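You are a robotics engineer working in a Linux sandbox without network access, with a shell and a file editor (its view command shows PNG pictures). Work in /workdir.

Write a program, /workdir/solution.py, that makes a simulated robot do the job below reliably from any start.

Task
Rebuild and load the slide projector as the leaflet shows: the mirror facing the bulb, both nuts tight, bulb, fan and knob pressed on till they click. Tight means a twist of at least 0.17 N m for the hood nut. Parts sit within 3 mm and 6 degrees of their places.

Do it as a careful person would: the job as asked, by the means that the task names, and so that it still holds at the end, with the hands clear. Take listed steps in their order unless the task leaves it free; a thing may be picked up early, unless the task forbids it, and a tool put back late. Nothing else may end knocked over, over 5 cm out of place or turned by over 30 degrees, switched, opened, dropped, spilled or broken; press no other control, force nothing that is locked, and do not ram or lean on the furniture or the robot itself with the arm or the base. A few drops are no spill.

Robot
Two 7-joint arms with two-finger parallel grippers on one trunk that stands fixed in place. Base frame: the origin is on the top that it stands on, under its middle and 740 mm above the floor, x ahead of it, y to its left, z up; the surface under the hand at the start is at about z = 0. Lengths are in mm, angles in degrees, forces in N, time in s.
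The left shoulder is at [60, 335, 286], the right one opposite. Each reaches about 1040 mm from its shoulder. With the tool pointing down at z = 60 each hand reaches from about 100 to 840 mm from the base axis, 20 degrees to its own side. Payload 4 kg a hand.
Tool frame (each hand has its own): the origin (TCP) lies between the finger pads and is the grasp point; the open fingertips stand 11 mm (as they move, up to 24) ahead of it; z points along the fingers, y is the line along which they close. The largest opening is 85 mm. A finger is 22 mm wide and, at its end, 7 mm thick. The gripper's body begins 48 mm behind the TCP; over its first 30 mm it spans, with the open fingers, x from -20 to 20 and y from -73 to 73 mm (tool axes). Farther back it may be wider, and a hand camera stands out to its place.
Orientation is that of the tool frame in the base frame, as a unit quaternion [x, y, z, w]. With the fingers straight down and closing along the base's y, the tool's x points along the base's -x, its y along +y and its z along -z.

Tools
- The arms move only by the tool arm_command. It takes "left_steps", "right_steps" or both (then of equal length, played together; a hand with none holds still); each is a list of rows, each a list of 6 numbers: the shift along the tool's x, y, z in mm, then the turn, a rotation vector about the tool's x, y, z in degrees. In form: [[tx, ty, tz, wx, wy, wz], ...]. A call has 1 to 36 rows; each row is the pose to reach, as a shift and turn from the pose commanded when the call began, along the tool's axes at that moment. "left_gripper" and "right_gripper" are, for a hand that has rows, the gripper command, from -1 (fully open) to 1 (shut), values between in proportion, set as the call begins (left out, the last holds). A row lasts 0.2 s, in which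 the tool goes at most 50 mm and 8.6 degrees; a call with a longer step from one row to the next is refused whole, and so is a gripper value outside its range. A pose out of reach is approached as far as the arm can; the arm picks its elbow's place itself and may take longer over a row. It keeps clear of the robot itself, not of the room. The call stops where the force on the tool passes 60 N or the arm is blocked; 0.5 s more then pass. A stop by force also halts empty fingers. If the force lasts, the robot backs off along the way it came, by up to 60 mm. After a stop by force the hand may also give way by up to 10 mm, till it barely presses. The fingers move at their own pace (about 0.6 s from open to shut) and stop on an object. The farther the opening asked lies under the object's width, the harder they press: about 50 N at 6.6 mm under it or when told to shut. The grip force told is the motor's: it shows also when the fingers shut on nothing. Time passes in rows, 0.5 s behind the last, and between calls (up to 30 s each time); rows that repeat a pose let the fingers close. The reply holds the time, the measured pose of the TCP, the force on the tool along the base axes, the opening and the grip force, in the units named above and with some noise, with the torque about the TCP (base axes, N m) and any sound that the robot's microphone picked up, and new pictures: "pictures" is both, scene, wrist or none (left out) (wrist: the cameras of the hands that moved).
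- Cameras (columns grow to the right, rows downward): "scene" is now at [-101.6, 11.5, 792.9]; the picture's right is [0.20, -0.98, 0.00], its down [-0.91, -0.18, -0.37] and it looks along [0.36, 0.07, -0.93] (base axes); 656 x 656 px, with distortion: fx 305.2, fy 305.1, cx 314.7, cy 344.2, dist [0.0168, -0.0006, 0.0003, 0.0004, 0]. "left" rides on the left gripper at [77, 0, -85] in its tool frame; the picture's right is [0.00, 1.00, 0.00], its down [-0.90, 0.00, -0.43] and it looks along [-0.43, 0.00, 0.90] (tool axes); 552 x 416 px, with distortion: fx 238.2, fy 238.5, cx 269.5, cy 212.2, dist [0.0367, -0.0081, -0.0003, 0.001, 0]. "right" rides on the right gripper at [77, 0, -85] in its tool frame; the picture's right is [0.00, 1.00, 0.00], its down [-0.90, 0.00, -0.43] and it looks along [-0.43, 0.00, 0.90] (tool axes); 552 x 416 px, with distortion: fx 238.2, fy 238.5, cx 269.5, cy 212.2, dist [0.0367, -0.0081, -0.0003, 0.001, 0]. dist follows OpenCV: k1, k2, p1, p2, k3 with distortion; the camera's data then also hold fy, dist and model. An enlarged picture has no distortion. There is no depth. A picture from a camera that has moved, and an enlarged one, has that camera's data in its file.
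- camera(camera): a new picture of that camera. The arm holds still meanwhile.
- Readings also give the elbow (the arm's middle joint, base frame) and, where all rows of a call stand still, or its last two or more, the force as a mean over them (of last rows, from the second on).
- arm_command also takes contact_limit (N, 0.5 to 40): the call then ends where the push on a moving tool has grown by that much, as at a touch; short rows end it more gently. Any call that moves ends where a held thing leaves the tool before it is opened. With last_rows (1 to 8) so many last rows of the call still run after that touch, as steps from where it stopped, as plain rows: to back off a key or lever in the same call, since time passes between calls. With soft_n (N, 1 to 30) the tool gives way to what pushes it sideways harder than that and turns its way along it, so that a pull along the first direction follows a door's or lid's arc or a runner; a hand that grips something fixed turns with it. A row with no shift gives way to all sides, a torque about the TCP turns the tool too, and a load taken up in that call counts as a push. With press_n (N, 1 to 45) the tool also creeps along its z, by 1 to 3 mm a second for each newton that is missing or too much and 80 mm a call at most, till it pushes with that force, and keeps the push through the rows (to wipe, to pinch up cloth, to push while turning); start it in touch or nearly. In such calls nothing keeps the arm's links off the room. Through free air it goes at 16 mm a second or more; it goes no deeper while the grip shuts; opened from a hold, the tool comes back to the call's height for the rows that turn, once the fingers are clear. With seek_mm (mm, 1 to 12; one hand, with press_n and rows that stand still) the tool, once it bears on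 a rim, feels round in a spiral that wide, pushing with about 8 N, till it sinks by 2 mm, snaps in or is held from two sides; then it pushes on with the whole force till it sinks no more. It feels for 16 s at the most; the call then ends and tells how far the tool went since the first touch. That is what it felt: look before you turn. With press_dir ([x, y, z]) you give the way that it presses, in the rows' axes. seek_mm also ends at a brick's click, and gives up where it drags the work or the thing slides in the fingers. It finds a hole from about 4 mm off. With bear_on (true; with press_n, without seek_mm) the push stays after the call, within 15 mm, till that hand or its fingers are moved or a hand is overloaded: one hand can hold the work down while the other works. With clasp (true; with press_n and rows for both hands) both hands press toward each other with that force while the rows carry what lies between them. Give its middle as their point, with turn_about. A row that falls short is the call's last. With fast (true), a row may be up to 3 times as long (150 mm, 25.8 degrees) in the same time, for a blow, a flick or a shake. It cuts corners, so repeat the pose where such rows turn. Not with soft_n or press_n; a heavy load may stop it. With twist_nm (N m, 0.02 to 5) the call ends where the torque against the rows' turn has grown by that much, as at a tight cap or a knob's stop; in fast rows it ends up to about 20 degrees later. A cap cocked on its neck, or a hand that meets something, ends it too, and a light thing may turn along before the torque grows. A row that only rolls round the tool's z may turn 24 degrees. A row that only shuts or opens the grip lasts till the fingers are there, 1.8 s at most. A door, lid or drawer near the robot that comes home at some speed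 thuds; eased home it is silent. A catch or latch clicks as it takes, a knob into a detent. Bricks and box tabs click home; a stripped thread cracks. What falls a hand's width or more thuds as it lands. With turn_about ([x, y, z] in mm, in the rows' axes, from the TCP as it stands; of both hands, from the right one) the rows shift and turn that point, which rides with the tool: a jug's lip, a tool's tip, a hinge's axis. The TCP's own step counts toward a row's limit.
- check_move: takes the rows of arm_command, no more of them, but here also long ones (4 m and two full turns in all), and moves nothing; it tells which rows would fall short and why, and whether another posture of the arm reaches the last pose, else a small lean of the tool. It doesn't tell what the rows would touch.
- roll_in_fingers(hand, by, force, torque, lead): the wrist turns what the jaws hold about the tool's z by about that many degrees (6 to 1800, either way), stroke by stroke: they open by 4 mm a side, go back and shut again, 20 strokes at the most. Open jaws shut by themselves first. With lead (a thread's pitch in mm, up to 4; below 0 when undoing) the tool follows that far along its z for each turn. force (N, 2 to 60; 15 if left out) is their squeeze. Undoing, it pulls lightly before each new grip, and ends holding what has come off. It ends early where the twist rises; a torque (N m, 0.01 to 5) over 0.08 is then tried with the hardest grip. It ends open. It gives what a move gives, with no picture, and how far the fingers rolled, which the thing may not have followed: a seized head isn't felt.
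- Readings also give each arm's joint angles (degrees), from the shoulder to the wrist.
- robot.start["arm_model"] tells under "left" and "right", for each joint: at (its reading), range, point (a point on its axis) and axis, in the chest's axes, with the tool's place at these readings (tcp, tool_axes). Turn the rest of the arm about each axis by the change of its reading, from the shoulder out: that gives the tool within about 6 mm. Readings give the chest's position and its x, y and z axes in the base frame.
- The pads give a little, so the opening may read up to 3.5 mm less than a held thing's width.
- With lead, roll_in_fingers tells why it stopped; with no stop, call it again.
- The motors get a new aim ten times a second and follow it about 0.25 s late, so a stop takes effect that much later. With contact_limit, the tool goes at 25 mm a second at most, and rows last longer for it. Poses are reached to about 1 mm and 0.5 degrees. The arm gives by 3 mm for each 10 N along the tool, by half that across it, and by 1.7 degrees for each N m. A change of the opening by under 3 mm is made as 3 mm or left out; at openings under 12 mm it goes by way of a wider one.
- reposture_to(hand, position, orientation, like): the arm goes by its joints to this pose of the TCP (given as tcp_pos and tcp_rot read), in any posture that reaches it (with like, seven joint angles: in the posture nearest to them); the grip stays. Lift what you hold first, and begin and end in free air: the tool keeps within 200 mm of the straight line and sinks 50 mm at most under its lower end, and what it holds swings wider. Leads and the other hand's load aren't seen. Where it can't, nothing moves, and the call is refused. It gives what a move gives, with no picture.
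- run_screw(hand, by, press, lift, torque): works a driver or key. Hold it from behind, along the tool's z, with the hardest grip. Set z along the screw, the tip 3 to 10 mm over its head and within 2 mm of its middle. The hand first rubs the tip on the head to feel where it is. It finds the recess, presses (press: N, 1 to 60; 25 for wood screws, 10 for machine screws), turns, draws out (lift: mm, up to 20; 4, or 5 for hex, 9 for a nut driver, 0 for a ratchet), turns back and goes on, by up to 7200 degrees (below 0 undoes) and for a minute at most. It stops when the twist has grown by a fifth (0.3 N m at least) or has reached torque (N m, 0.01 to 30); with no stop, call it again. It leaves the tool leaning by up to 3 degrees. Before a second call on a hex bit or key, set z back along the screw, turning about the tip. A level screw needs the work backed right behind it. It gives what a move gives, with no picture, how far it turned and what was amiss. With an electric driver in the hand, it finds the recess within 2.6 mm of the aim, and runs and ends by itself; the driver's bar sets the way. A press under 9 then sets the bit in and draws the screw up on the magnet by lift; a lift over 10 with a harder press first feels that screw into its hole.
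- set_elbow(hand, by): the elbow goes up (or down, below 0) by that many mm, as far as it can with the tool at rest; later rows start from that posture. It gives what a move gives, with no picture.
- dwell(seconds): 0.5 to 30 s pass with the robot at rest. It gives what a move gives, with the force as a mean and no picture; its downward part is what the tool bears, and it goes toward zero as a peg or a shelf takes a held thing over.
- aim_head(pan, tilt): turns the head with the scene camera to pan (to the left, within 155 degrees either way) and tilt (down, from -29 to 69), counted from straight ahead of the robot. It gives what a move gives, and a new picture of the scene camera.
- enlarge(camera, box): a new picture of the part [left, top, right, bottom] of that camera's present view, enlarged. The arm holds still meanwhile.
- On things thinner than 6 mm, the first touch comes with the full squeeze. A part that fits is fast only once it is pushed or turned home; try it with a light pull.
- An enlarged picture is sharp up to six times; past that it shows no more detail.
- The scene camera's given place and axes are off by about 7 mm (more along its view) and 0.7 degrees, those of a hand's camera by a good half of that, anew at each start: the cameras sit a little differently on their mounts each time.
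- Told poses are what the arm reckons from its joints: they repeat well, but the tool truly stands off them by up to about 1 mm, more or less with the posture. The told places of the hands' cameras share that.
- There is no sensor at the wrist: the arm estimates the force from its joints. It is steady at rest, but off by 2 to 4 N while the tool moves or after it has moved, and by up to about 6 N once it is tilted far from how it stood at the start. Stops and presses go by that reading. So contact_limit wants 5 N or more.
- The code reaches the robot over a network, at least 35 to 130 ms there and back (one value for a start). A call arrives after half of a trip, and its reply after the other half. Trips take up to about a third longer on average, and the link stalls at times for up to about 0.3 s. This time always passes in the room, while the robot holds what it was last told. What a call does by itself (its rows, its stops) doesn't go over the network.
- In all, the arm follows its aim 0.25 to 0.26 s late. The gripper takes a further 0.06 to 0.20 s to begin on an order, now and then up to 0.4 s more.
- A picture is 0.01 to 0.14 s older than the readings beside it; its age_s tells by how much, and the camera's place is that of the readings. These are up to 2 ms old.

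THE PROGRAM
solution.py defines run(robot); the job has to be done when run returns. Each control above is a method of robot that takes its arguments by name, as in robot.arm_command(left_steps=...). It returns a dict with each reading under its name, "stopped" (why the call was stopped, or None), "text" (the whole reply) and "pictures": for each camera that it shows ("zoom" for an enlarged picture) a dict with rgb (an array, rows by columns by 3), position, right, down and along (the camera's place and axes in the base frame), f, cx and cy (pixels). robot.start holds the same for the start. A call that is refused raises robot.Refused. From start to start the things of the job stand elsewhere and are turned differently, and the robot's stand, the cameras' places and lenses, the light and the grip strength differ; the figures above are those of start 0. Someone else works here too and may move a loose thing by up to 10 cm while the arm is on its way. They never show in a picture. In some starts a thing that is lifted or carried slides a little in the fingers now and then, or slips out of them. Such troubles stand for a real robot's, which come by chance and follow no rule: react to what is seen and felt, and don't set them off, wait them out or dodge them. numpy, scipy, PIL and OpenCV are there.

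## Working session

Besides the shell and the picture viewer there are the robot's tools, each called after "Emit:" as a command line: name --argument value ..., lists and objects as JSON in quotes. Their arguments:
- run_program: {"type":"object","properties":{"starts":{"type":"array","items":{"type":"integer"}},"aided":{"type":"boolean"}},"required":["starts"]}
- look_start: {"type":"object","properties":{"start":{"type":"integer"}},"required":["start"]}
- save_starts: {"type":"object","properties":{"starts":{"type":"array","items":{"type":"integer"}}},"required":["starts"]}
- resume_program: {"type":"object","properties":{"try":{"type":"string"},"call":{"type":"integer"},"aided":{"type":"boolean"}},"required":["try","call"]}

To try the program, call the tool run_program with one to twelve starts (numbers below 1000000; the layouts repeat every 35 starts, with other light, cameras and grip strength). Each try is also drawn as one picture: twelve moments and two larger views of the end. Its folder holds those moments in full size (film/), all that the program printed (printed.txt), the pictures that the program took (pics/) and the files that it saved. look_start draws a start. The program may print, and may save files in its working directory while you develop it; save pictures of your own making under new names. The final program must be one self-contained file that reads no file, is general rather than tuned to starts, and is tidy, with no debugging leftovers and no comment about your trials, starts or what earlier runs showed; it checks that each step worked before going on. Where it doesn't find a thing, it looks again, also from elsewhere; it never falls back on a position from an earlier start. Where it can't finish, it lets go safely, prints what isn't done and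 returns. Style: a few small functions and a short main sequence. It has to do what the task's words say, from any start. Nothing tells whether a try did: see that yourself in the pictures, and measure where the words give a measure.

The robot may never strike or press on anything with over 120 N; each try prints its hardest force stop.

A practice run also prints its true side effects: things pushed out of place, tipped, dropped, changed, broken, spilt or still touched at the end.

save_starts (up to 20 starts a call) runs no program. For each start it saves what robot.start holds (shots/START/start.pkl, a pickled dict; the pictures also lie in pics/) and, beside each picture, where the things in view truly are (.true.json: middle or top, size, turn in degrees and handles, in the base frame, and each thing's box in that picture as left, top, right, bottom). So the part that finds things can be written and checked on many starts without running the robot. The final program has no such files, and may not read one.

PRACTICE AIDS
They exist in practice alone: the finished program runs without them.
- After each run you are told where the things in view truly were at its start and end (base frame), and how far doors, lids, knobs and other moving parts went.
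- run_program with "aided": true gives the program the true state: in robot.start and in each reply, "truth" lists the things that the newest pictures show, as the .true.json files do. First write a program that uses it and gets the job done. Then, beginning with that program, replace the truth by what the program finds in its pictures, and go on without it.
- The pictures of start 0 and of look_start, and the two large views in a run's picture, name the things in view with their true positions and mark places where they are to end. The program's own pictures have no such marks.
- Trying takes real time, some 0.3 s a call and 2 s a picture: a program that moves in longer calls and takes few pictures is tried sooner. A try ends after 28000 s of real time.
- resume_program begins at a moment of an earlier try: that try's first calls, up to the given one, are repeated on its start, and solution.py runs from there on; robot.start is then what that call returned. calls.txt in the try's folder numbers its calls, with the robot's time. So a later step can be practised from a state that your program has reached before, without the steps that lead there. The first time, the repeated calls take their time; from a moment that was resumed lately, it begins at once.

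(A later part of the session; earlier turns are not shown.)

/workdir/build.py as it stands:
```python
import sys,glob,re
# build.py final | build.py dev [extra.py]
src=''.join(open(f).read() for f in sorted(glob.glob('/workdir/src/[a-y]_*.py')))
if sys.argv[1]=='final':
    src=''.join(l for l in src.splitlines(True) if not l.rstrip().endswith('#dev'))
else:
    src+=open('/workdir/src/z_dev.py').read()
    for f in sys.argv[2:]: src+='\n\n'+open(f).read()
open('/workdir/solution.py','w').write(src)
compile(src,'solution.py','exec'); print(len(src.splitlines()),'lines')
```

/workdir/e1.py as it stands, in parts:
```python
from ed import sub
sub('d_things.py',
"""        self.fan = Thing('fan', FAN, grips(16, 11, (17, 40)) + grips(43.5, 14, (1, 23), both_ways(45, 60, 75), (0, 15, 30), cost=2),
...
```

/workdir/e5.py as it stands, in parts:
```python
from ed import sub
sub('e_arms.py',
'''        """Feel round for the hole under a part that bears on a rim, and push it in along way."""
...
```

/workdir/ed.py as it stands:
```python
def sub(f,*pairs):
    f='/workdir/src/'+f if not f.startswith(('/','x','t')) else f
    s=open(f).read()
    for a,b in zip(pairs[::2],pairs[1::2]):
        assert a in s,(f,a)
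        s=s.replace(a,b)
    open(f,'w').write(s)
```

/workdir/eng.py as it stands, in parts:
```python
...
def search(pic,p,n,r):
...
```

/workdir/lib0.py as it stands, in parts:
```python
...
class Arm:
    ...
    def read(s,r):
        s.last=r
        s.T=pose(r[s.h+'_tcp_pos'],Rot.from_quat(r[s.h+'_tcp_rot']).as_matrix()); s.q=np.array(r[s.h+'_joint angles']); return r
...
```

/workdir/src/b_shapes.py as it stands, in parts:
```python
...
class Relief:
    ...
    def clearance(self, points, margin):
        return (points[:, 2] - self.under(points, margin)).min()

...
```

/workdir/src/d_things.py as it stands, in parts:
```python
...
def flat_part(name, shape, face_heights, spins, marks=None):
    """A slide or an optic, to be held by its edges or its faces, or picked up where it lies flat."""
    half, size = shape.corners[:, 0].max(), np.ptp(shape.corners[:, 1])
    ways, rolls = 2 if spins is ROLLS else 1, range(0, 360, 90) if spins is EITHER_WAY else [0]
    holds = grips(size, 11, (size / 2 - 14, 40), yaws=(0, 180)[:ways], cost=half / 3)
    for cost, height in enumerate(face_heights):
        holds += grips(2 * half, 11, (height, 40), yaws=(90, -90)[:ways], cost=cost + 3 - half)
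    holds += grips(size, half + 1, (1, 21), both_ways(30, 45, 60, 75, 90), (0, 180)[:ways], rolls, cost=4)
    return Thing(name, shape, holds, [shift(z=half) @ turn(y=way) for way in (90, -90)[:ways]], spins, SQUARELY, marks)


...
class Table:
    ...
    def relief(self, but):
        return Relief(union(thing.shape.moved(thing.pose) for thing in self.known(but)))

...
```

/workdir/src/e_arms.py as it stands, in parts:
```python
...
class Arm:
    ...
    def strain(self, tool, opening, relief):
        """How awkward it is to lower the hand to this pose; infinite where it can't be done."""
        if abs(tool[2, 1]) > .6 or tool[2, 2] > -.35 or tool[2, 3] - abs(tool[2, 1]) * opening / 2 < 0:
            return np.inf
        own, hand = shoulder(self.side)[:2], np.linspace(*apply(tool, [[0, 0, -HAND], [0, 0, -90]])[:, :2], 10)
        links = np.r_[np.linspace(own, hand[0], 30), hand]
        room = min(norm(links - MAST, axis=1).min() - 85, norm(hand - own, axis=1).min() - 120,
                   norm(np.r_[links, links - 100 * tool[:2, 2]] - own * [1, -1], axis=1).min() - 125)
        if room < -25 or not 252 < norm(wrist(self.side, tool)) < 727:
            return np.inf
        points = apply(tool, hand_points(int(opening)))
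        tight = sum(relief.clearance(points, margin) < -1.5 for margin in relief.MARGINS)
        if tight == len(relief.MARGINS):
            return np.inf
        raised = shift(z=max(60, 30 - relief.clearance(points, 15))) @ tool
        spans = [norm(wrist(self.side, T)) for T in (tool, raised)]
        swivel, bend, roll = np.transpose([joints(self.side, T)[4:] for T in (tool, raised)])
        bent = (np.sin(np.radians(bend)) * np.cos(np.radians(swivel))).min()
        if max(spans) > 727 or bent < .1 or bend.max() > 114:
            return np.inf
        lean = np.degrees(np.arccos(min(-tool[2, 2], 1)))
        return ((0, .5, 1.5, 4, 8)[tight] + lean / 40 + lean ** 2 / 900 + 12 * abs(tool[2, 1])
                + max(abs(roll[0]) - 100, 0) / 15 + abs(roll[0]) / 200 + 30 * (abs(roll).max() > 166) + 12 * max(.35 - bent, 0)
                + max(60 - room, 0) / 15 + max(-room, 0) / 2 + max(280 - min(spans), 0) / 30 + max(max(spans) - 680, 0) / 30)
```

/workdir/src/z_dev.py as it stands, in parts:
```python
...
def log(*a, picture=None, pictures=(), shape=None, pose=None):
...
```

```bash
cd /workdir; ./lg 038_start711 "checkpoint magazine" | sed -n 1,48p | grep -v "^match\|^marks" | cut -c1-150; echo; ./lg 038_start713 "checkpoint knob" | sed -n 1,32p | grep -v "^match\|^marks"| cut -c1-150
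```

```text
==== checkpoint magazine call 438 cpu 152.95 
plan white slide 2.10 2.04 right 7 0 
refit slide rack 1.36 [-1.88 -0.45 0. ] [0.01 0.04 1.51] [79]
held white slide 0.38 [-0.1 0.1 -0.05 -0.1 -0.02 0.23] [80]
trouble white slide it does not show in the fingers [] 
locate white slide 0.95 14.31 [ 325.8 -296.8 31.2 144.3 -103.6 3.9] [81]
plan white slide 2.99 2.50 right 9 0 
refit slide rack 1.34 [ 0.42 -0.1 0.19] [0.02 0.06 0.09] [82]
held white slide 0.59 [-0.37 0.25 -0.16 0.09 0.13 0.35] [83]
truth err(tool) [ 0.97 -1.46 -0.19] tilt 1 mine 0.16 
there body 0.78 [ 0.98 2.23 0.77 -0.17] 
pin magazine 0.92 [-0.03 0.04 -0.21 0. ] [84]
held white slide 0.58 [ 0.04 0.19 2.19 0.06 -0.84 0.26] [85]
truth err(tool) [ 1.63 -1.81 -1.65] tilt 1 mine 0.54 
there body 0.86 [ 0.44 -0.07 0.76 -0.01] 
pin magazine 0.92 [-0.05 0.09 -0.13 0.02] [86]
gap white slide 15.45 [ 0.14 -2.99 15.45] False 
held white slide 0.82 [ 0.02 0.21 -0.06 -0.25 -0.19 0.17] [87]
truth err(tool) [ 4.42 -1.72 -2.67] tilt 8 mine 0.24 
there body 0.37 [ 0.33 -0.2 0.65 -0.02] 
pin magazine 0.37 [0.16 0.22 0.66 0.63] [88]
gap white slide 15.75 [ 0.13 2.86 15.75] False 
press 16 17.39 0 
trouble white slide the white slide does not go home ['body'] 
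locate body 1.13 1.98 [252.1 84.2 -0.3 0. -0. -5.6] [89]
locate white slide 0.53 17.67 [165.6 36.4 69. -0.3 -0.4 -6.2] [90]
locate white slide 0.53 0.52 [165.2 36.3 68.8 -0. -0.6 -5.2] [91]
locate white slide 0.82 inf [152.7 31.2 52.2 -9.8 -42.2 170.1] [92]
locate white slide 0.97 30.51 [165. 38.9 79. 9.4 171.7 49.7] [93]
plan white slide 3.85 2.68 left 8 0 
refit white slide 1.11 [-1.22 -0.2 -0.01] [ 0. -0. -0.23] [94]
held white slide 0.82 [ 0.48 0.22 0.09 0.58 -1.36 0.21] [95]
truth err(tool) [-0.98 0.38 0.28] tilt 2 mine 1.25 
there body 0.71 [-1.33 1.21 -0.5 -0.88] 
pin magazine 0.88 [0.23 0.4 0.62 0. ] [96]
held white slide 0.87 [0.01 0.33 0.09 0.51 0.07 0.15] [97]
truth err(tool) [-0.62 0.25 0.67] tilt 1 mine 0.67 
there body 0.74 [-0.07 -0.3 -0.29 -0.02] 
pin magazine 0.80 [0.26 0.44 0.57 0.01] [98]
gap white slide 0.75 [ 0.53 -0.49 0.75] False 

==== checkpoint knob call 329 cpu 117.25 
plan lens 3.59 1.88 right 13 0 
refit lens 1.35 [-0.84 -0.96 0.37] [ 0.03 -0. -0.06] [63]
trouble lens it slipped out of the fingers [] 
locate lens 1.35 1.25 [ 339.5 -389.9 22.6 -56.7 71.1 61.6] [64]
plan lens 4.89 1.27 right 3 0 
refit lens 1.29 [-0.78 -0.03 0.13] [-0.02 0. -0.09] [65]
held lens 1.01 [-0.36 -0.42 -0.03 -0.01 -0.15 0.35] [66]
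truth err(tool) [0.03 0.4 0.22] tilt 12 mine 90.13 
there body 0.65 [-2. 0.9 0. -0.06] 
pin body 0.70 [-0.1 0.51 0. 0.04] [67]
held lens 1.02 [-0.02 -0.02 0.03 -0.01 -0.04 0.08] [68]
truth err(tool) [0.3 1.04 0.48] tilt 11 mine 90.01 
there body 0.84 [-0.35 0.15 0. -0.03] 
pin body 0.86 [-0.02 0.11 0. -0.03] [69]
gap lens 2.06 [-0.04 -0.13 2.06] False 
press 8 1.53 0 
press 13 2.02 0 
trouble lens the lens does not go home ['body'] 
locate body 1.19 2.96 [325.8 130.9 -0.4 -0. -0. -90.1] [70]
locate lens 0.90 2.36 [365.3 30.8 64. 86.9 -27.5 26.9] [71]
==== checkpoint lens call 394 cpu 133.73 
plan magazine 1.64 0.02 right 0 0 
refit magazine 1.29 [-0.87 -0.04 0.14] [-0.01 -0.01 -0.56] [72]
held magazine 1.07 [-0.35 -0.39 2.03 -0.07 0.25 0.41] [73]
truth err(tool) [-0.51 0.34 -0.14] tilt 0 mine 0.33 
```

```bash
cd /workdir; ./dm 038_start711 3 0.6 80 83 85 86 87 88; W=260 ./lg 038_start711 "plan white slide 2.99" v | grep "^ #" | sed -n 1,26p | cut -c1-250
```

```text
 #459 t=1484.4 right 11 [-18.1 -10.1 16. -15.1 9.7 -57.9] {'right_gripper': 0.62} -> [330.5, -316.6, 212.4] F[-0.5, 1.6, 1.8] o15.5 q[ 12 6 29 123 -21 60 -22] 
 #460 t=1487.5 right 13 [ 2.5 -26.2 43.3 -23.4 -3.4 -67.1] {'right_gripper': 0.62} -> [351.4, -290.2, 174.2] F[-1.8, -0.3, -2.3] o15.5 q[ 23 17 18 116 -3 60 14] 
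 #462 t=1491.2 right 13 [-5.3 0.6 75.2 -0. -0.2 0.2] -> [331.6, -297.5, 101.6] F[0.6, -0.8, -0.8] o15.5 q[ 21 24 16 124 -6 45 17] 
 #463 t=1492.2 right 2 [ 0.4 -0.3 -0.1 -0.2 0.2 -0.1] {'contact_limit': 10} -> [331.6, -297.4, 101.9] F[0.4, -1.0, -0.7] o15.5 q[ 21 24 16 124 -6 45 17] 
 #464 t=1494.2 right 7 [ 5.8 -0.2 24.6 -0.2 0.2 -0.1] {'contact_limit': 8} -> [332.1, -296.0, 76.8] F[0.2, -1.0, -0.1] o15.5 q[ 20 28 15 126 -7 39 18] 
 #465 t=1495.8 right 3 [0. 0. 0. 0. 0. 0.] {'right_gripper': 1.0} -> [332.3, -296.3, 76.9] F[0.7, -0.8, 0.4] o2.9 q[ 20 28 15 126 -7 39 18] 
 #466 t=1498.7 right 12 [ -6.1 0.1 -29.4 0. 0. 0. ] {'contact_limit': 14} -> [333.0, -296.4, 106.3] F[-1.6, 0.1, -0.9] o2.9 q[ 21 23 16 124 -5 45 16] 
 #467 t=1505.8 right 32 [ -67.2 -373.6 -58.5 -13.5 0.3 -64.8] -> [163.8, 41.6, 176.3] F[1.9, -1.0, -1.7] o2.9 q[71 27 -7 98 5 67 4] 
 #469 t=1510.4 right 5 [ 8.2 1.1 24.3 -0.2 0.1 -0.2] {'contact_limit': 10} -> [165.8, 44.4, 151.1] F[-0.2, 1.6, 1.1] o2.9 q[ 71 30 -7 100 6 63 4] 
 #471 t=1514.2 right 3 [ 1.9 -0.4 7.8 0. 0.5 -0.3] {'contact_limit': 10} -> [165.3, 44.9, 142.7] F[0.8, -0.6, 1.7] o2.9 q[ 71 30 -7 101 6 61 4] 
 #472 t=1516.4 right 20 [ 7.1 -0. 36.9 0.1 0.1 0.2] {'contact_limit': 12} -> [165.5, 45.3, 136.4] F[0.4, -0.7, -1.1] o2.9 q[ 71 31 -7 101 6 59 4] ["stopped in row 8 (right hand): TOUCH"]
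 #473 t=1533.6 right 2 [0. 0. 0. 0. 0. 0.] {'press_n': 11, 'seek_mm': 4, 'press_dir': [0.18, -0.00, 0.98]} -> [165.4, 41.2, 132.6] F[-1.8, 0.8, 9.6] o2.9 q[ 70 30 -8 103 7 58 3] ['the right tool went since the first touch: [0.1, -3.7, -3.6]']
 #474 t=1535.0 right 4 [ -1.9 0. -10.4 0. 0. -0. ] {'contact_limit': 14} -> [164.5, 39.0, 138.8] F[0.7, 1.6, 0.1] o2.9 q[ 70 30 -8 102 7 60 4] 
 #475 t=1536.3 right 3 [ 3. 0.5 -15.1 -0.2 0.1 -0.1] {'contact_limit': 10} -> [165.1, 45.2, 153.6] F[-1.3, 0.9, -0.7] o2.9 q[ 70 29 -8 100 6 62 4] 
 #477 t=1540.8 right 3 [ 2.2 0.7 9.9 0.1 0.1 -0.4] {'contact_limit': 10} -> [166.1, 45.2, 143.4] F[-1.9, 1.4, 0.3] o2.9 q[ 70 30 -8 100 7 61 4] 
 #478 t=1543.4 right 20 [ 7.5 -0.4 37.2 0. 0.2 -0.4] {'contact_limit': 12} -> [166.0, 46.6, 133.5] F[-1.8, 0.2, 2.2] o2.9 q[ 70 31 -9 102 7 58 4] ["stopped in row 10 (right hand): TOUCH"]
 #479 t=1544.8 right 3 [0. 0. 0. 0. 0. 0.] {'right_gripper': 0.70} -> [166.4, 45.8, 132.7] F[-0.9, -0.6, 1.4] o13.0 q[ 70 31 -8 101 7 59 4] 
 #480 t=1546.7 right 7 [ -8.4 0.3 -44.2 0. 0. 0. ] -> [166.4, 45.7, 177.5] F[-0.1, 1.5, 0.8] o13.0 q[69 27 -9 98 6 66 5] 
 #481 t=1548.9 right 6 [-10.9 0.1 -16.8 0.4 10.8 0.8] {'right_gripper': 1.0} -> [165.9, 37.9, 196.6] F[-2.0, 0.0, 0.8] o0.0 q[ 65 18 -11 108 4 54 7] 
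 #482 t=1551.5 right 7 [-0. -0.1 45.5 -0. -0.3 0.1] {'contact_limit': 10} -> [165.6, 37.9, 151.2] F[-3.0, -0.9, 0.1] o0.0 q[ 66 22 -10 111 5 47 6] 
 #483 t=1554.6 right 25 [ 0.4 0.2 47.9 0. 0.2 0.3] {'contact_limit': 16} -> [165.6, 38.2, 136.7] F[-2.4, -1.1, 2.9] o0.0 q[ 66 24 -10 113 6 44 5] ["stopped in row 12 (right hand): TOUCH"]
 #484 t=1556.2 right 5 [ -0.1 0.3 -29.4 0.1 0.1 -0.4] -> [166.2, 38.5, 165.5] F[-0.8, 1.3, 1.3] o0.0 q[ 65 21 -11 110 5 49 7] 
 #485 t=1557.5 right 3 [0. 0. 0. 0. 0. 0.] {'right_gripper': 0.70} -> [166.5, 37.7, 165.8] F[-0.4, 0.2, 1.2] o13.0 q[ 65 21 -11 110 5 49 7] 
 #486 t=1559.1 right 5 [ -0. -0.3 -54.2 0. -0. -0. ] -> [166.0, 38.6, 219.3] F[-1.3, 0.0, 0.7] o13.0 q[ 64 16 -12 105 3 59 8] 
 #487 t=1562.3 right 9 [ 40.7 60.3 -106.2 -0.3 0.1 17.5] {'right_gripper': -1.0} -> [229.9, 73.4, 325.6] F[-0.1, 1.5, 0.9] o85.3 q[61 18 -9 82 3 81 -2] 
 #489 t=1567.4 right 22 [ 39.6 112.5 20.6 23.8 -23.8 87.9] {'right_gripper': -1.0} -> [349.0, 67.1, 305.1] F[1.4, -0.7, -1.0] o85.3 q[ 42 35 8 66 -30 96 -56] 
```

View /workdir/tmp/m.jpg

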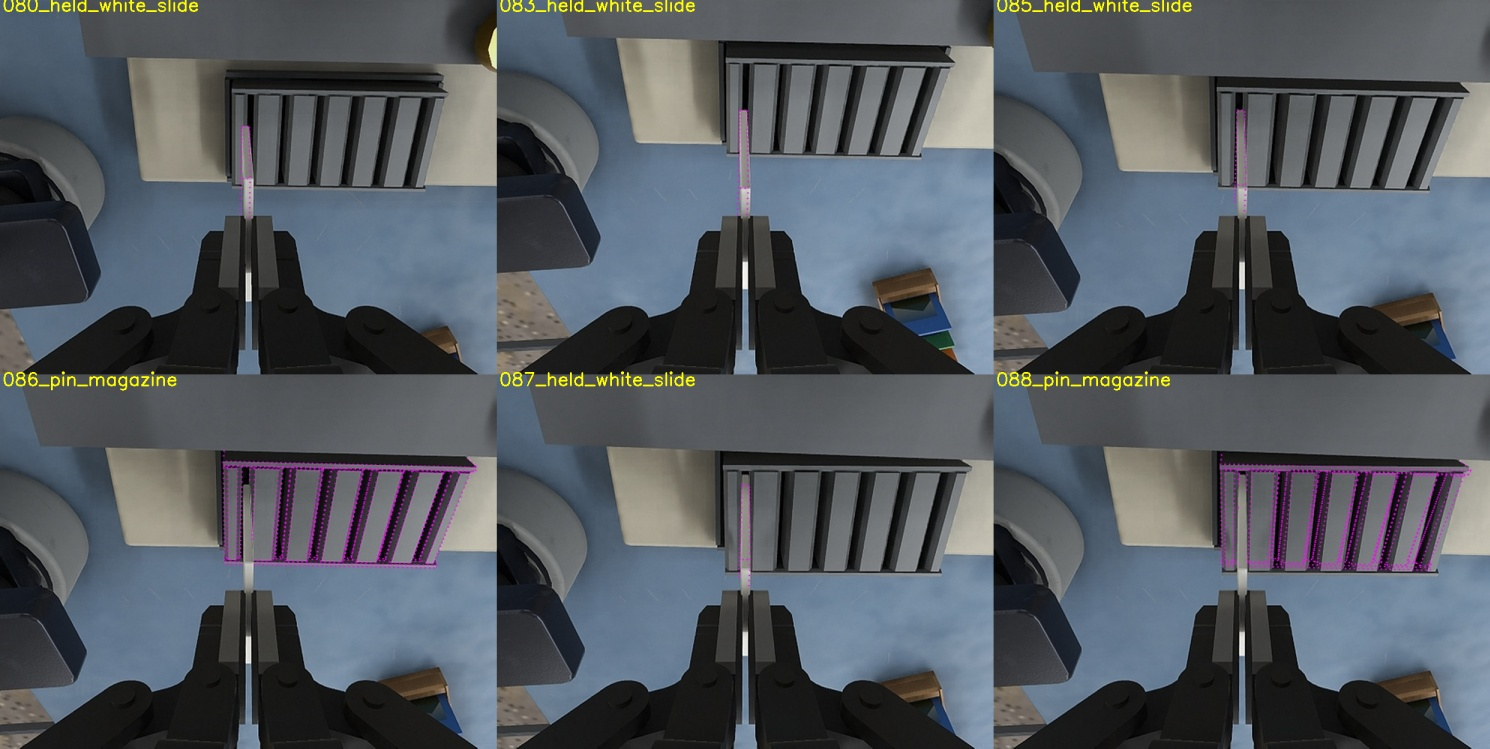

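```bash
cd /workdir; python3 - <<'E'
import re,glob,numpy as np
from collections import defaultdict
S=defaultdict(list)
for d in sorted(glob.glob('runs/02[4-8]_*')+glob.glob('runs/03[0578]_*')):
    try: L=open(d+'/log.txt').read().split('\n')
    except: continue
    idx=[i for i,l in enumerate(L) if l.startswith('plan')]+[len(L)]
    for a,b in zip(idx,idx[1:]):
        m=re.match(r'plan (.*?) (\d+\.\d+|inf) \S+ (left|right) (\d+) (.)',L[a])
        if not m or m[5]=='(' : continue
        name,g=m[1],int(m[4]); seg=L[a:b]
        gaps=[l for l in seg if l.startswith('gap')]
        held=[l for l in seg if l.startswith('held')]
        if not gaps: continue
        kind='slide' if 'slide' in name else 'mirror' if 'mirror' in name else 'optic' if 'cond' in name or 'filter' in name else name.split()[-1]
        if kind in('slide','optic'): kind+=' edge' if g<7 else ' face' if g<(14 if kind=='slide' else 21) else ' flat'
        if kind=='mirror': kind+=' edge' if g<14 else ' face' if g<42 else ' flat'
        vec=lambda s:np.array(re.search(r'\[(.*?)\]',s)[1].split(),float)
        tr=[vec(l) for l in seg[:seg.index(gaps[0])] if l.startswith('truth')]
        S[kind].append((any('seek_mm' in l for l in seg),len(gaps)>1,tr[-1] if tr else None,d[5:],[vec(h)[:3] for h in held[:2]]))
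for k,v in sorted(S.items()):
    T=np.array([x[2] for x in v if x[2] is not None]); T=T[abs(T).max(1)<9]
    H=np.array([x[4][1] for x in v if len(x[4])>1])
    print(k,len(v),'seek',sum(x[0] for x in v),'retry',sum(x[1] for x in v),'err mean',T.mean(0).round(1),'sd',T.std(0).round(1),'2nd change sd',H.std(0).round(2),[x[3] for x in v if x[0]][:7])
E
```

```text
bulb 42 seek 9 retry 0 err mean [-0.7  0.  -1.2] sd [1.3 0.5 0.8] 2nd change sd [0.77 0.06 0.3 ] ['025_start106', '028_start12', '028_start15', '028_start16', '030_start20', '030_start21', '030_start23']
fan 44 seek 16 retry 0 err mean [ 0.1  0.  -0.1] sd [0.5 0.5 0.7] 2nd change sd [0.24 0.08 0.21] ['024_start73', '024_start75', '024_start78', '024_start79', '025_start107', '025_start111', '026_start115']
hood 42 seek 0 retry 0 err mean [ 0.4 -0.2  0. ] sd [0.6 0.7 0.6] 2nd change sd [0.03 0.05 0.03] []
knob 42 seek 14 retry 0 err mean [-0.   0.5 -0.1] sd [0.3 0.5 0.8] 2nd change sd [0.13 0.07 0.17] ['024_start73', '024_start77', '024_start80', '025_start106', '028_start12', '028_start13', '028_start15']
lens 42 seek 6 retry 0 err mean [-0.1  0.1  0.5] sd [0.4 0.7 0.6] 2nd change sd [0.04 0.02 0.05] ['028_start13', '028_start17', '030_start19', '030_start21', '035_start36', '035_start56']
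magazine 40 seek 7 retry 0 err mean [0.1 0.2 0.2] sd [0.4 0.6 0.5] 2nd change sd [0.01 0.01 0.01] ['024_start75', '025_start107', '028_start17', '030_start19', '037_start700', '037_start705', '038_start708']
mirror edge 31 seek 5 retry 0 err mean [ 1.  -0.  -0.9] sd [0.6 0.7 0.8] 2nd change sd [0.34 0.09 0.38] ['025_start111', '030_start18', '037_start700', '037_start703', '037_start706']
mirror face 11 seek 1 retry 0 err mean [ 0.5 -0.5 -0.9] sd [0.2 0.7 0.7] 2nd change sd [0.07 0.13 0.1 ] ['038_start708']
nut 84 seek 12 retry 0 err mean [ 0.2 -0.7 -0. ] sd [0.2 0.8 0.5] 2nd change sd [0.32 0.1  0.3 ] ['024_start75', '025_start107', '028_start13', '030_start19', '030_start21', '030_start21', '037_start700']
optic edge 31 seek 5 retry 0 err mean [ 0.8  0.  -0.8] sd [0.7 0.6 0.7] 2nd change sd [0.31 0.09 0.37] ['024_start77', '024_start80', '025_start109', '035_start56', '037_start700']
optic face 96 seek 15 retry 1 err mean [ 0.4 -0.  -0.5] sd [0.5 0.6 1. ] 2nd change sd [0.27 0.13 0.43] ['024_start79', '024_start80', '028_start13', '028_start13', '028_start14', '028_start15', '028_start17']
optic flat 1 seek 1 retry 0 err mean [ 0.   0.3 -1.3] sd [0. 0. 0.] 2nd change sd [0. 0. 0.] ['025_start105']
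slide edge 208 seek 2 retry 0 err mean [ 0.2 -0.  -0. ] sd [0.5 0.5 0.7] 2nd change sd [0.24 0.1  0.23] ['030_start18', '037_start700']
slide face 38 seek 3 retry 2 err mean [ 0.4 -0.1 -0.3] sd [0.6 0.6 0.9] 2nd change sd [0.11 0.14 0.35] ['024_start77', '028_start16', '038_start711']
slide flat 3 seek 0 retry 0 err mean [-0.6  0.4  0.5] sd [0.1 0.5 0.6] 2nd change sd [0.31 0.04 0.33] []
```

```bash
cd /workdir; export OMP_NUM_THREADS=1; cp tmp/t12a.txt tmp/t12a0.txt; cp tmp/t12b.txt tmp/t12b0.txt; python3 - <<'E'
from ed import sub
sub('d_things.py', "cost=cost + 3 - half)", "cost=cost + 9 - 3 * half)")
sub('e_arms.py', "30 - relief.clearance(points, 15))) @ tool", "30 - relief.clearance(points, 19))) @ tool")
E
(python3 t12.py 0 1 2 3 4 5 6 7 8 9 10 11 > tmp/t12a.txt 2>&1 &  python3 t12.py 12 13 14 15 16 18 19 20 21 22 23 17 > tmp/t12b.txt 2>&1; wait); python3 - <<'E'
import re
def rd(fs):
    return {l.split()[0]:(re.findall(r'[a-z][a-z ]{2,5}:\S+|NOPRESS',l),l.split()[-1]) for f in fs for l in open(f)}
a,b=rd(['tmp/t12a0.txt','tmp/t12b0.txt']),rd(['tmp/t12a.txt','tmp/t12b.txt'])
for k in b:
    if k in a: print(k,a[k][1],b[k][1],[x for x in a[k][0] if x not in b[k][0]],'->',[x for x in b[k][0] if x not in a[k][0]])
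    else: print(k,b[k])
E
```

```text
0 26 24 [] -> []
1 26 24 ['bulb:26.4r4*'] -> ['bulb:26.5r4*']
2 28 27 ['white :3.2r9'] -> ['white :3.4l1']
3 26 27 [] -> []
4 29 30 [] -> []
5 34 33 ['yellow:10.8l9', 'red sl:7.0l0'] -> ['yellow:13.8l9', 'red sl:7.1l0']
6 28 24 ['white :3.2r9', 'yellow:5.8r11', 'red sl:5.8r11'] -> ['white :3.9l1', 'yellow:7.3l4', 'red sl:6.8l1']
7 26 20 ['white :3.3l9'] -> ['white :3.7r0']
8 26 19 ['white :2.4l7'] -> ['white :2.5l0']
9 26 19 [] -> []
10 32 25 [] -> []
11 37 30 ['white :2.1r7'] -> ['white :3.0l0']
12 26 23 [] -> []
13 24 22 ['white :2.4r7'] -> ['white :2.5r0']
14 28 27 [] -> []
15 13 15 [] -> []
16 19 33 ['white :6.5r11', 'yellow:7.3r11', 'red sl:7.7r11', 'orange:6.8r11'] -> ['white :9.5r11', 'yellow:10.3r11', 'red sl:10.7r11', 'orange:8.4r6']
18 38 38 ['white :3.1r9', 'blue s:6.2r11', 'red sl:6.8r9', 'orange:6.9r9'] -> ['white :3.2r2', 'blue s:6.9r2', 'red sl:7.3r4', 'orange:7.7r4']
19 28 24 [] -> []
20 14 12 ['white :4.0l9', 'red sl:5.2l0'] -> ['white :4.2l0', 'red sl:5.6l1']
21 39 28 ['white :3.2r9'] -> ['white :3.6l1']
22 41 28 ['white :3.5l9'] -> ['white :3.7l0']
23 25 19 ['white :2.4l7'] -> ['white :2.5l0']
17 (['fan:0.6l0', 'bulb:46.1l8', 'mirror:3.0r2', 'rear c:2.9l2', 'heat f:3.5l16', 'front :6.1l16', 'hood:0.8l1', 'rear n:1.6r2', 'front :1.5l1', 'knob:4.0l2', 'lens:2.0r13', 'magazi:4.6l0', 'white :2.5l0', 'blue s:2.4r0', 'yellow:3.2l0', 'green :2.6l0', 'red sl:2.6l0', 'orange:2.6l0'], '20')
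```

```bash
cd /workdir; python3 build.py dev x1.py
```

```text
1703 lines
```

Emit:
run_program --starts '[714,715,716,719,720,722]' --aided true

```text
start 714: the program ran to its end; ended at 1474 s after 614 calls; force stops 0; side effects: none; picture: runs/039_start714/film.png
truly, at the start (base frame, mm): projector body middle [239.0, 107.0, 58.0], turned -5.0 degrees; red-framed mirror middle [183.0, 336.0, 29.0], turned -88.0 degrees; condenser lens middle [180.0, 408.0, 29.0], turned -88.0 degrees; green heat filter middle [182.0, 372.0, 29.0], turned -88.0 degrees; condenser lens middle [184.0, 300.0, 29.0], turned -88.0 degrees; lamp hood middle [494.0, 456.0, 40.0], turned 39.0 degrees; projection lens middle [417.0, -383.0, 23.0], turned 5.0 degrees; slide magazine middle [378.0, -282.0, 13.0], turned 155.0 degrees; white photo slide middle [256.0, -173.0, 31.0], turned -85.0 degrees; blue photo slide middle [248.0, -77.0, 31.0], turned -85.0 degrees; yellow photo slide middle [261.0, -236.0, 31.0], turned -85.0 degrees; green photo slide middle [251.0, -109.0, 31.0], turned -85.0 degrees; red photo slide middle [259.0, -205.0, 31.0], turned -85.0 degrees; orange photo slide middle [253.0, -141.0, 31.0], turned -85.0 degrees; orange fan middle [25.0, 431.0, 16.0], turned 98.0 degrees; focus knob middle [163.0, -48.0, 9.0], turned -153.0 degrees
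truly, at the end (base frame, mm): projector body middle [239.0, 107.0, 58.0], turned -5.0 degrees; lamp hood middle [192.0, 152.0, 80.0], turned -5.0 degrees; projection lens middle [417.0, -383.0, 23.0], turned 5.0 degrees; slide magazine middle [378.0, -282.0, 13.0], turned 155.0 degrees; white photo slide middle [256.0, -173.0, 31.0], turned -85.0 degrees; blue photo slide middle [248.0, -77.0, 31.0], turned -85.0 degrees; yellow photo slide middle [261.0, -236.0, 31.0], turned -85.0 degrees; green photo slide middle [251.0, -109.0, 31.0], turned -85.0 degrees; red photo slide middle [259.0, -205.0, 31.0], turned -85.0 degrees; orange photo slide middle [253.0, -141.0, 31.0], turned -85.0 degrees; focus knob middle [163.0, -48.0, 9.0], turned -153.0 degrees; hood nut middle [113.0, 193.0, 115.0], turned 167.0 degrees; hood nut middle [426.0, -201.0, 7.0], turned 116.0 degrees
hood: it slipped out of the fingers
hood: it slipped out of the fingers
hood: the body is not where it was
rear nut: the rear nut is not in the fingers
rear nut: the right arm did not get there: it fell short
rear nut: the right arm did not get there: it fell short
rear nut: the right arm did not get there: it fell short
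rear nut: the right arm did not get there: it fell short
rear nut: the right arm did not get there: it fell short
rear nut: the right arm did not get there: it fell short
rear nut: the right arm did not get there: it fell short
rear nut: the right arm did not get there: it fell short
rear nut: the right arm did not get there: it fell short
rear nut: the right arm did not get there: it fell short
rear nut: the right arm did not get there: it fell short
rear nut: the right arm did not get there: it fell short
rear nut: the right arm did not get there: it fell short
rear nut: the right arm did not get there: it fell short
rear nut: the right arm did not get there: it fell short
rear nut: the right arm did not get there: it fell short
rear nut: the right arm did not get there: it fell short
rear nut: the right arm did not get there: it fell short
Stopped, as the rear nut is not in its place. Not done: rear nut, front nut, knob, lens, magazine, white slide, blue slide, yellow slide, green slide, red slide, orange slide.

start 715: the program ran to its end; ended at 1566 s after 499 calls; force stops 0; side effects: none; picture: runs/039_start715/film.png
truly, at the start (base frame, mm): projector body middle [267.0, 29.0, 58.0], turned -4.0 degrees; red-framed mirror middle [168.0, 237.0, 29.0], turned -108.0 degrees; condenser lens middle [190.0, 306.0, 29.0], turned -108.0 degrees; green heat filter middle [179.0, 272.0, 29.0], turned -108.0 degrees; condenser lens middle [157.0, 203.0, 29.0], turned -108.0 degrees; lamp hood middle [555.0, 420.0, 40.0], turned -140.0 degrees; projection lens middle [557.0, -232.0, 23.0], turned 29.0 degrees; slide magazine middle [343.0, -150.0, 13.0], turned 85.0 degrees; white photo slide middle [253.0, -252.0, 31.0], turned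 -83.0 degrees; blue photo slide middle [241.0, -157.0, 31.0], turned -83.0 degrees; yellow photo slide middle [261.0, -316.0, 31.0], turned -83.0 degrees; green photo slide middle [245.0, -189.0, 31.0], turned -83.0 degrees; red photo slide middle [257.0, -284.0, 31.0], turned -83.0 degrees; orange photo slide middle [249.0, -221.0, 31.0], turned -83.0 degrees; projector bulb middle [329.0, 218.0, 9.0], turned -127.0 degrees; orange fan middle [260.0, 435.0, 16.0], turned 147.0 degrees
truly, at the end (base frame, mm): projector body middle [267.0, 29.0, 58.0], turned -4.0 degrees; lamp hood middle [217.0, 71.0, 80.0], turned -4.0 degrees; projection lens middle [370.0, 62.0, 64.0], turned -4.0 degrees; slide magazine middle [229.0, -25.0, 53.0], turned 176.0 degrees; white photo slide middle [184.0, -22.0, 69.0], turned -3.0 degrees; blue photo slide middle [202.0, -24.0, 69.0], turned -4.0 degrees; yellow photo slide middle [220.0, -25.0, 69.0], turned -4.0 degrees; green photo slide middle [238.0, -26.0, 69.0], turned -4.0 degrees; red photo slide middle [256.0, -27.0, 69.0], turned -4.0 degrees; orange photo slide middle [274.0, -28.0, 69.0], turned -4.0 degrees; projector bulb middle [221.0, 71.0, 63.0], turned 52.0 degrees; orange fan middle [154.0, 76.0, 60.0], turned 78.0 degrees; focus knob middle [363.0, -33.0, 53.0], turned 71.0 degrees; hood nut middle [137.0, 111.0, 109.0], turned -65.0 degrees; hood nut middle [283.0, 31.0, 109.0], turned 68.0 degrees

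start 716: the program ran to its end; ended at 1726 s after 561 calls; force stops 0; side effects: none; picture: runs/039_start716/film.png
truly, at the start (base frame, mm): projector body middle [284.0, -52.0, 58.0], turned -1.0 degrees; red-framed mirror middle [185.0, 314.0, 29.0], turned -125.0 degrees; condenser lens middle [226.0, 373.0, 29.0], turned -125.0 degrees; green heat filter middle [206.0, 343.0, 29.0], turned -125.0 degrees; condenser lens middle [165.0, 284.0, 29.0], turned -125.0 degrees; lamp hood middle [131.0, 161.0, 40.0], turned -3.0 degrees; projection lens middle [317.0, -241.0, 23.0], turned 13.0 degrees; slide magazine middle [239.0, -481.0, 13.0], turned 99.0 degrees; white photo slide middle [169.0, -295.0, 31.0], turned -82.0 degrees; blue photo slide middle [156.0, -200.0, 31.0], turned -82.0 degrees; yellow photo slide middle [177.0, -358.0, 31.0], turned -82.0 degrees; green photo slide middle [160.0, -231.0, 31.0], turned -82.0 degrees; red photo slide middle [173.0, -326.0, 31.0], turned -82.0 degrees; orange photo slide middle [164.0, -263.0, 31.0], turned -82.0 degrees; projector bulb middle [388.0, 177.0, 9.0], turned 94.0 degrees; orange fan middle [343.0, 95.0, 16.0], turned -160.0 degrees
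truly, at the end (base frame, mm): projector body middle [284.0, -53.0, 58.0], turned -1.0 degrees; red-framed mirror middle [209.0, -11.0, 63.0], turned -1.0 degrees; condenser lens middle [313.0, -13.0, 63.0], turned 179.0 degrees; green heat filter middle [289.0, -13.0, 63.0], turned 180.0 degrees; condenser lens middle [265.0, -12.0, 63.0], turned -1.0 degrees; lamp hood middle [233.0, -11.0, 80.0], turned -1.0 degrees; projection lens middle [388.0, -14.0, 64.0], turned -1.0 degrees; slide magazine middle [249.0, -108.0, 53.0], turned 179.0 degrees; white photo slide middle [204.0, -108.0, 69.0], turned 180.0 degrees; blue photo slide middle [222.0, -108.0, 69.0], turned -1.0 degrees; yellow photo slide middle [240.0, -108.0, 69.0], turned -1.0 degrees; green photo slide middle [258.0, -108.0, 69.0], turned -1.0 degrees; red photo slide middle [276.0, -107.0, 69.0], turned 0.0 degrees; orange photo slide middle [294.0, -108.0, 69.0], turned 0.0 degrees; projector bulb middle [237.0, -12.0, 63.0], turned 87.0 degrees; orange fan middle [170.0, -11.0, 60.0], turned -136.0 degrees
red slide: the red slide does not go home

start 719: the program ran to its end; ended at 1611 s after 511 calls; force stops 0; side effects: none; picture: runs/039_start719/film.png
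truly, at the start (base frame, mm): projector body middle [351.0, 68.0, 58.0], turned -93.0 degrees; red-framed mirror middle [182.0, 349.0, 29.0], turned -74.0 degrees; condenser lens middle [162.0, 419.0, 29.0], turned -74.0 degrees; green heat filter middle [172.0, 384.0, 29.0], turned -74.0 degrees; condenser lens middle [191.0, 315.0, 29.0], turned -74.0 degrees; lamp hood middle [514.0, 394.0, 40.0], turned -170.0 degrees; projection lens middle [536.0, -211.0, 23.0], turned 97.0 degrees; slide magazine middle [453.0, -439.0, 13.0], turned 99.0 degrees; white photo slide middle [206.0, -224.0, 31.0], turned -86.0 degrees; blue photo slide middle [198.0, -128.0, 31.0], turned -86.0 degrees; yellow photo slide middle [211.0, -287.0, 31.0], turned -86.0 degrees; green photo slide middle [201.0, -160.0, 31.0], turned -86.0 degrees; red photo slide middle [208.0, -256.0, 31.0], turned -86.0 degrees; orange photo slide middle [203.0, -192.0, 31.0], turned -86.0 degrees; projector bulb middle [175.0, 35.0, 9.0], turned 89.0 degrees; orange fan middle [329.0, 444.0, 16.0], turned 57.0 degrees
truly, at the end (base frame, mm): projector body middle [351.0, 68.0, 58.0], turned -93.0 degrees; condenser lens middle [390.0, 38.0, 63.0], turned -93.0 degrees; lamp hood middle [394.0, 119.0, 80.0], turned -93.0 degrees; projection lens middle [385.0, -35.0, 64.0], turned -93.0 degrees; slide magazine middle [296.0, 106.0, 53.0], turned -93.0 degrees; white photo slide middle [299.0, 151.0, 69.0], turned -93.0 degrees; blue photo slide middle [298.0, 133.0, 69.0], turned -93.0 degrees; yellow photo slide middle [297.0, 114.0, 69.0], turned -93.0 degrees; green photo slide middle [296.0, 97.0, 69.0], turned -93.0 degrees; red photo slide middle [295.0, 79.0, 69.0], turned -93.0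 degrees; orange photo slide middle [294.0, 61.0, 69.0], turned -93.0 degrees; focus knob middle [291.0, -29.0, 53.0], turned -108.0 degrees; hood nut middle [432.0, 198.0, 109.0], turned -77.0 degrees; hood nut middle [353.0, 52.0, 109.0], turned 135.0 degrees

start 720: the program ran to its end; ended at 1480 s after 464 calls; force stops 0; side effects: none; picture: runs/039_start720/film.png
truly, at the start (base frame, mm): projector body middle [386.0, 42.0, 58.0], turned 84.0 degrees; red-framed mirror middle [220.0, 380.0, 29.0], turned -123.0 degrees; condenser lens middle [260.0, 441.0, 29.0], turned -123.0 degrees; green heat filter middle [240.0, 411.0, 29.0], turned -123.0 degrees; condenser lens middle [201.0, 350.0, 29.0], turned -123.0 degrees; lamp hood middle [479.0, 465.0, 40.0], turned 173.0 degrees; projection lens middle [456.0, -403.0, 23.0], turned -5.0 degrees; slide magazine middle [347.0, -210.0, 13.0], turned -101.0 degrees; white photo slide middle [177.0, -234.0, 31.0], turned -82.0 degrees; blue photo slide middle [164.0, -139.0, 31.0], turned -82.0 degrees; yellow photo slide middle [187.0, -297.0, 31.0], turned -82.0 degrees; green photo slide middle [168.0, -170.0, 31.0], turned -82.0 degrees; red photo slide middle [182.0, -265.0, 31.0], turned -82.0 degrees; orange photo slide middle [173.0, -202.0, 31.0], turned -82.0 degrees; projector bulb middle [383.0, 368.0, 9.0], turned 170.0 degrees; orange fan middle [220.0, 115.0, 16.0], turned 141.0 degrees
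truly, at the end (base frame, mm): projector body middle [386.0, 42.0, 58.0], turned 84.0 degrees; condenser lens middle [344.0, 26.0, 63.0], turned 84.0 degrees; green heat filter middle [347.0, 50.0, 63.0], turned -96.0 degrees; condenser lens middle [350.0, 74.0, 63.0], turned -96.0 degrees; lamp hood middle [342.0, -6.0, 80.0], turned 84.0 degrees; projection lens middle [357.0, 147.0, 64.0], turned 84.0 degrees; slide magazine middle [439.0, 2.0, 53.0], turned -96.0 degrees; white photo slide middle [435.0, -43.0, 69.0], turned -96.0 degrees; blue photo slide middle [437.0, -25.0, 69.0], turned -96.0 degrees; yellow photo slide middle [438.0, -7.0, 69.0], turned -96.0 degrees; green photo slide middle [440.0, 11.0, 69.0], turned -96.0 degrees; red photo slide middle [442.0, 29.0, 69.0], turned -96.0 degrees; orange photo slide middle [443.0, 47.0, 69.0], turned -96.0 degrees; projector bulb middle [342.0, -1.0, 63.0], turned -41.0 degrees; focus knob middle [451.0, 136.0, 53.0], turned -63.0 degrees; hood nut middle [299.0, -84.0, 109.0], turned -46.0 degrees

start 722: the program ran to its end; ended at 1554 s after 499 calls; force stops 0; side effects: none; picture: runs/039_start722/film.png
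truly, at the start (base frame, mm): projector body middle [326.0, 116.0, 58.0], turned -96.0 degrees; red-framed mirror middle [211.0, 374.0, 29.0], turned -77.0 degrees; green heat filter middle [202.0, 409.0, 29.0], turned -77.0 degrees; condenser lens middle [219.0, 339.0, 29.0], turned -77.0 degrees; lamp hood middle [519.0, 509.0, 40.0], turned 46.0 degrees; projection lens middle [303.0, -143.0, 23.0], turned -129.0 degrees; slide magazine middle [421.0, -387.0, 13.0], turned -68.0 degrees; white photo slide middle [126.0, -179.0, 31.0], turned -58.0 degrees; blue photo slide middle [75.0, -98.0, 31.0], turned -58.0 degrees; yellow photo slide middle [160.0, -234.0, 31.0], turned -58.0 degrees; green photo slide middle [92.0, -125.0, 31.0], turned -58.0 degrees; red photo slide middle [143.0, -207.0, 31.0], turned -58.0 degrees; orange photo slide middle [109.0, -152.0, 31.0], turned -58.0 degrees; projector bulb middle [144.0, 185.0, 9.0], turned -25.0 degrees; orange fan middle [47.0, 226.0, 16.0], turned -155.0 degrees; focus knob middle [335.0, -242.0, 9.0], turned -5.0 degrees
truly, at the end (base frame, mm): projector body middle [326.0, 116.0, 58.0], turned -96.0 degrees; lamp hood middle [371.0, 163.0, 80.0], turned -96.0 degrees; projection lens middle [355.0, 12.0, 64.0], turned -96.0 degrees; slide magazine middle [274.0, 156.0, 53.0], turned 84.0 degrees; white photo slide middle [278.0, 201.0, 69.0], turned -96.0 degrees; blue photo slide middle [277.0, 183.0, 69.0], turned -96.0 degrees; yellow photo slide middle [275.0, 165.0, 69.0], turned -96.0 degrees; green photo slide middle [273.0, 147.0, 69.0], turned -96.0 degrees; red photo slide middle [271.0, 129.0, 69.0], turned -96.0 degrees; orange photo slide middle [270.0, 111.0, 69.0], turned -96.0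 degrees; focus knob middle [260.0, 23.0, 53.0], turned 6.0 degrees; hood nut middle [327.0, 100.0, 109.0], turned 25.0 degrees; hood nut middle [413.0, 242.0, 109.0], turned -71.0 degrees
```

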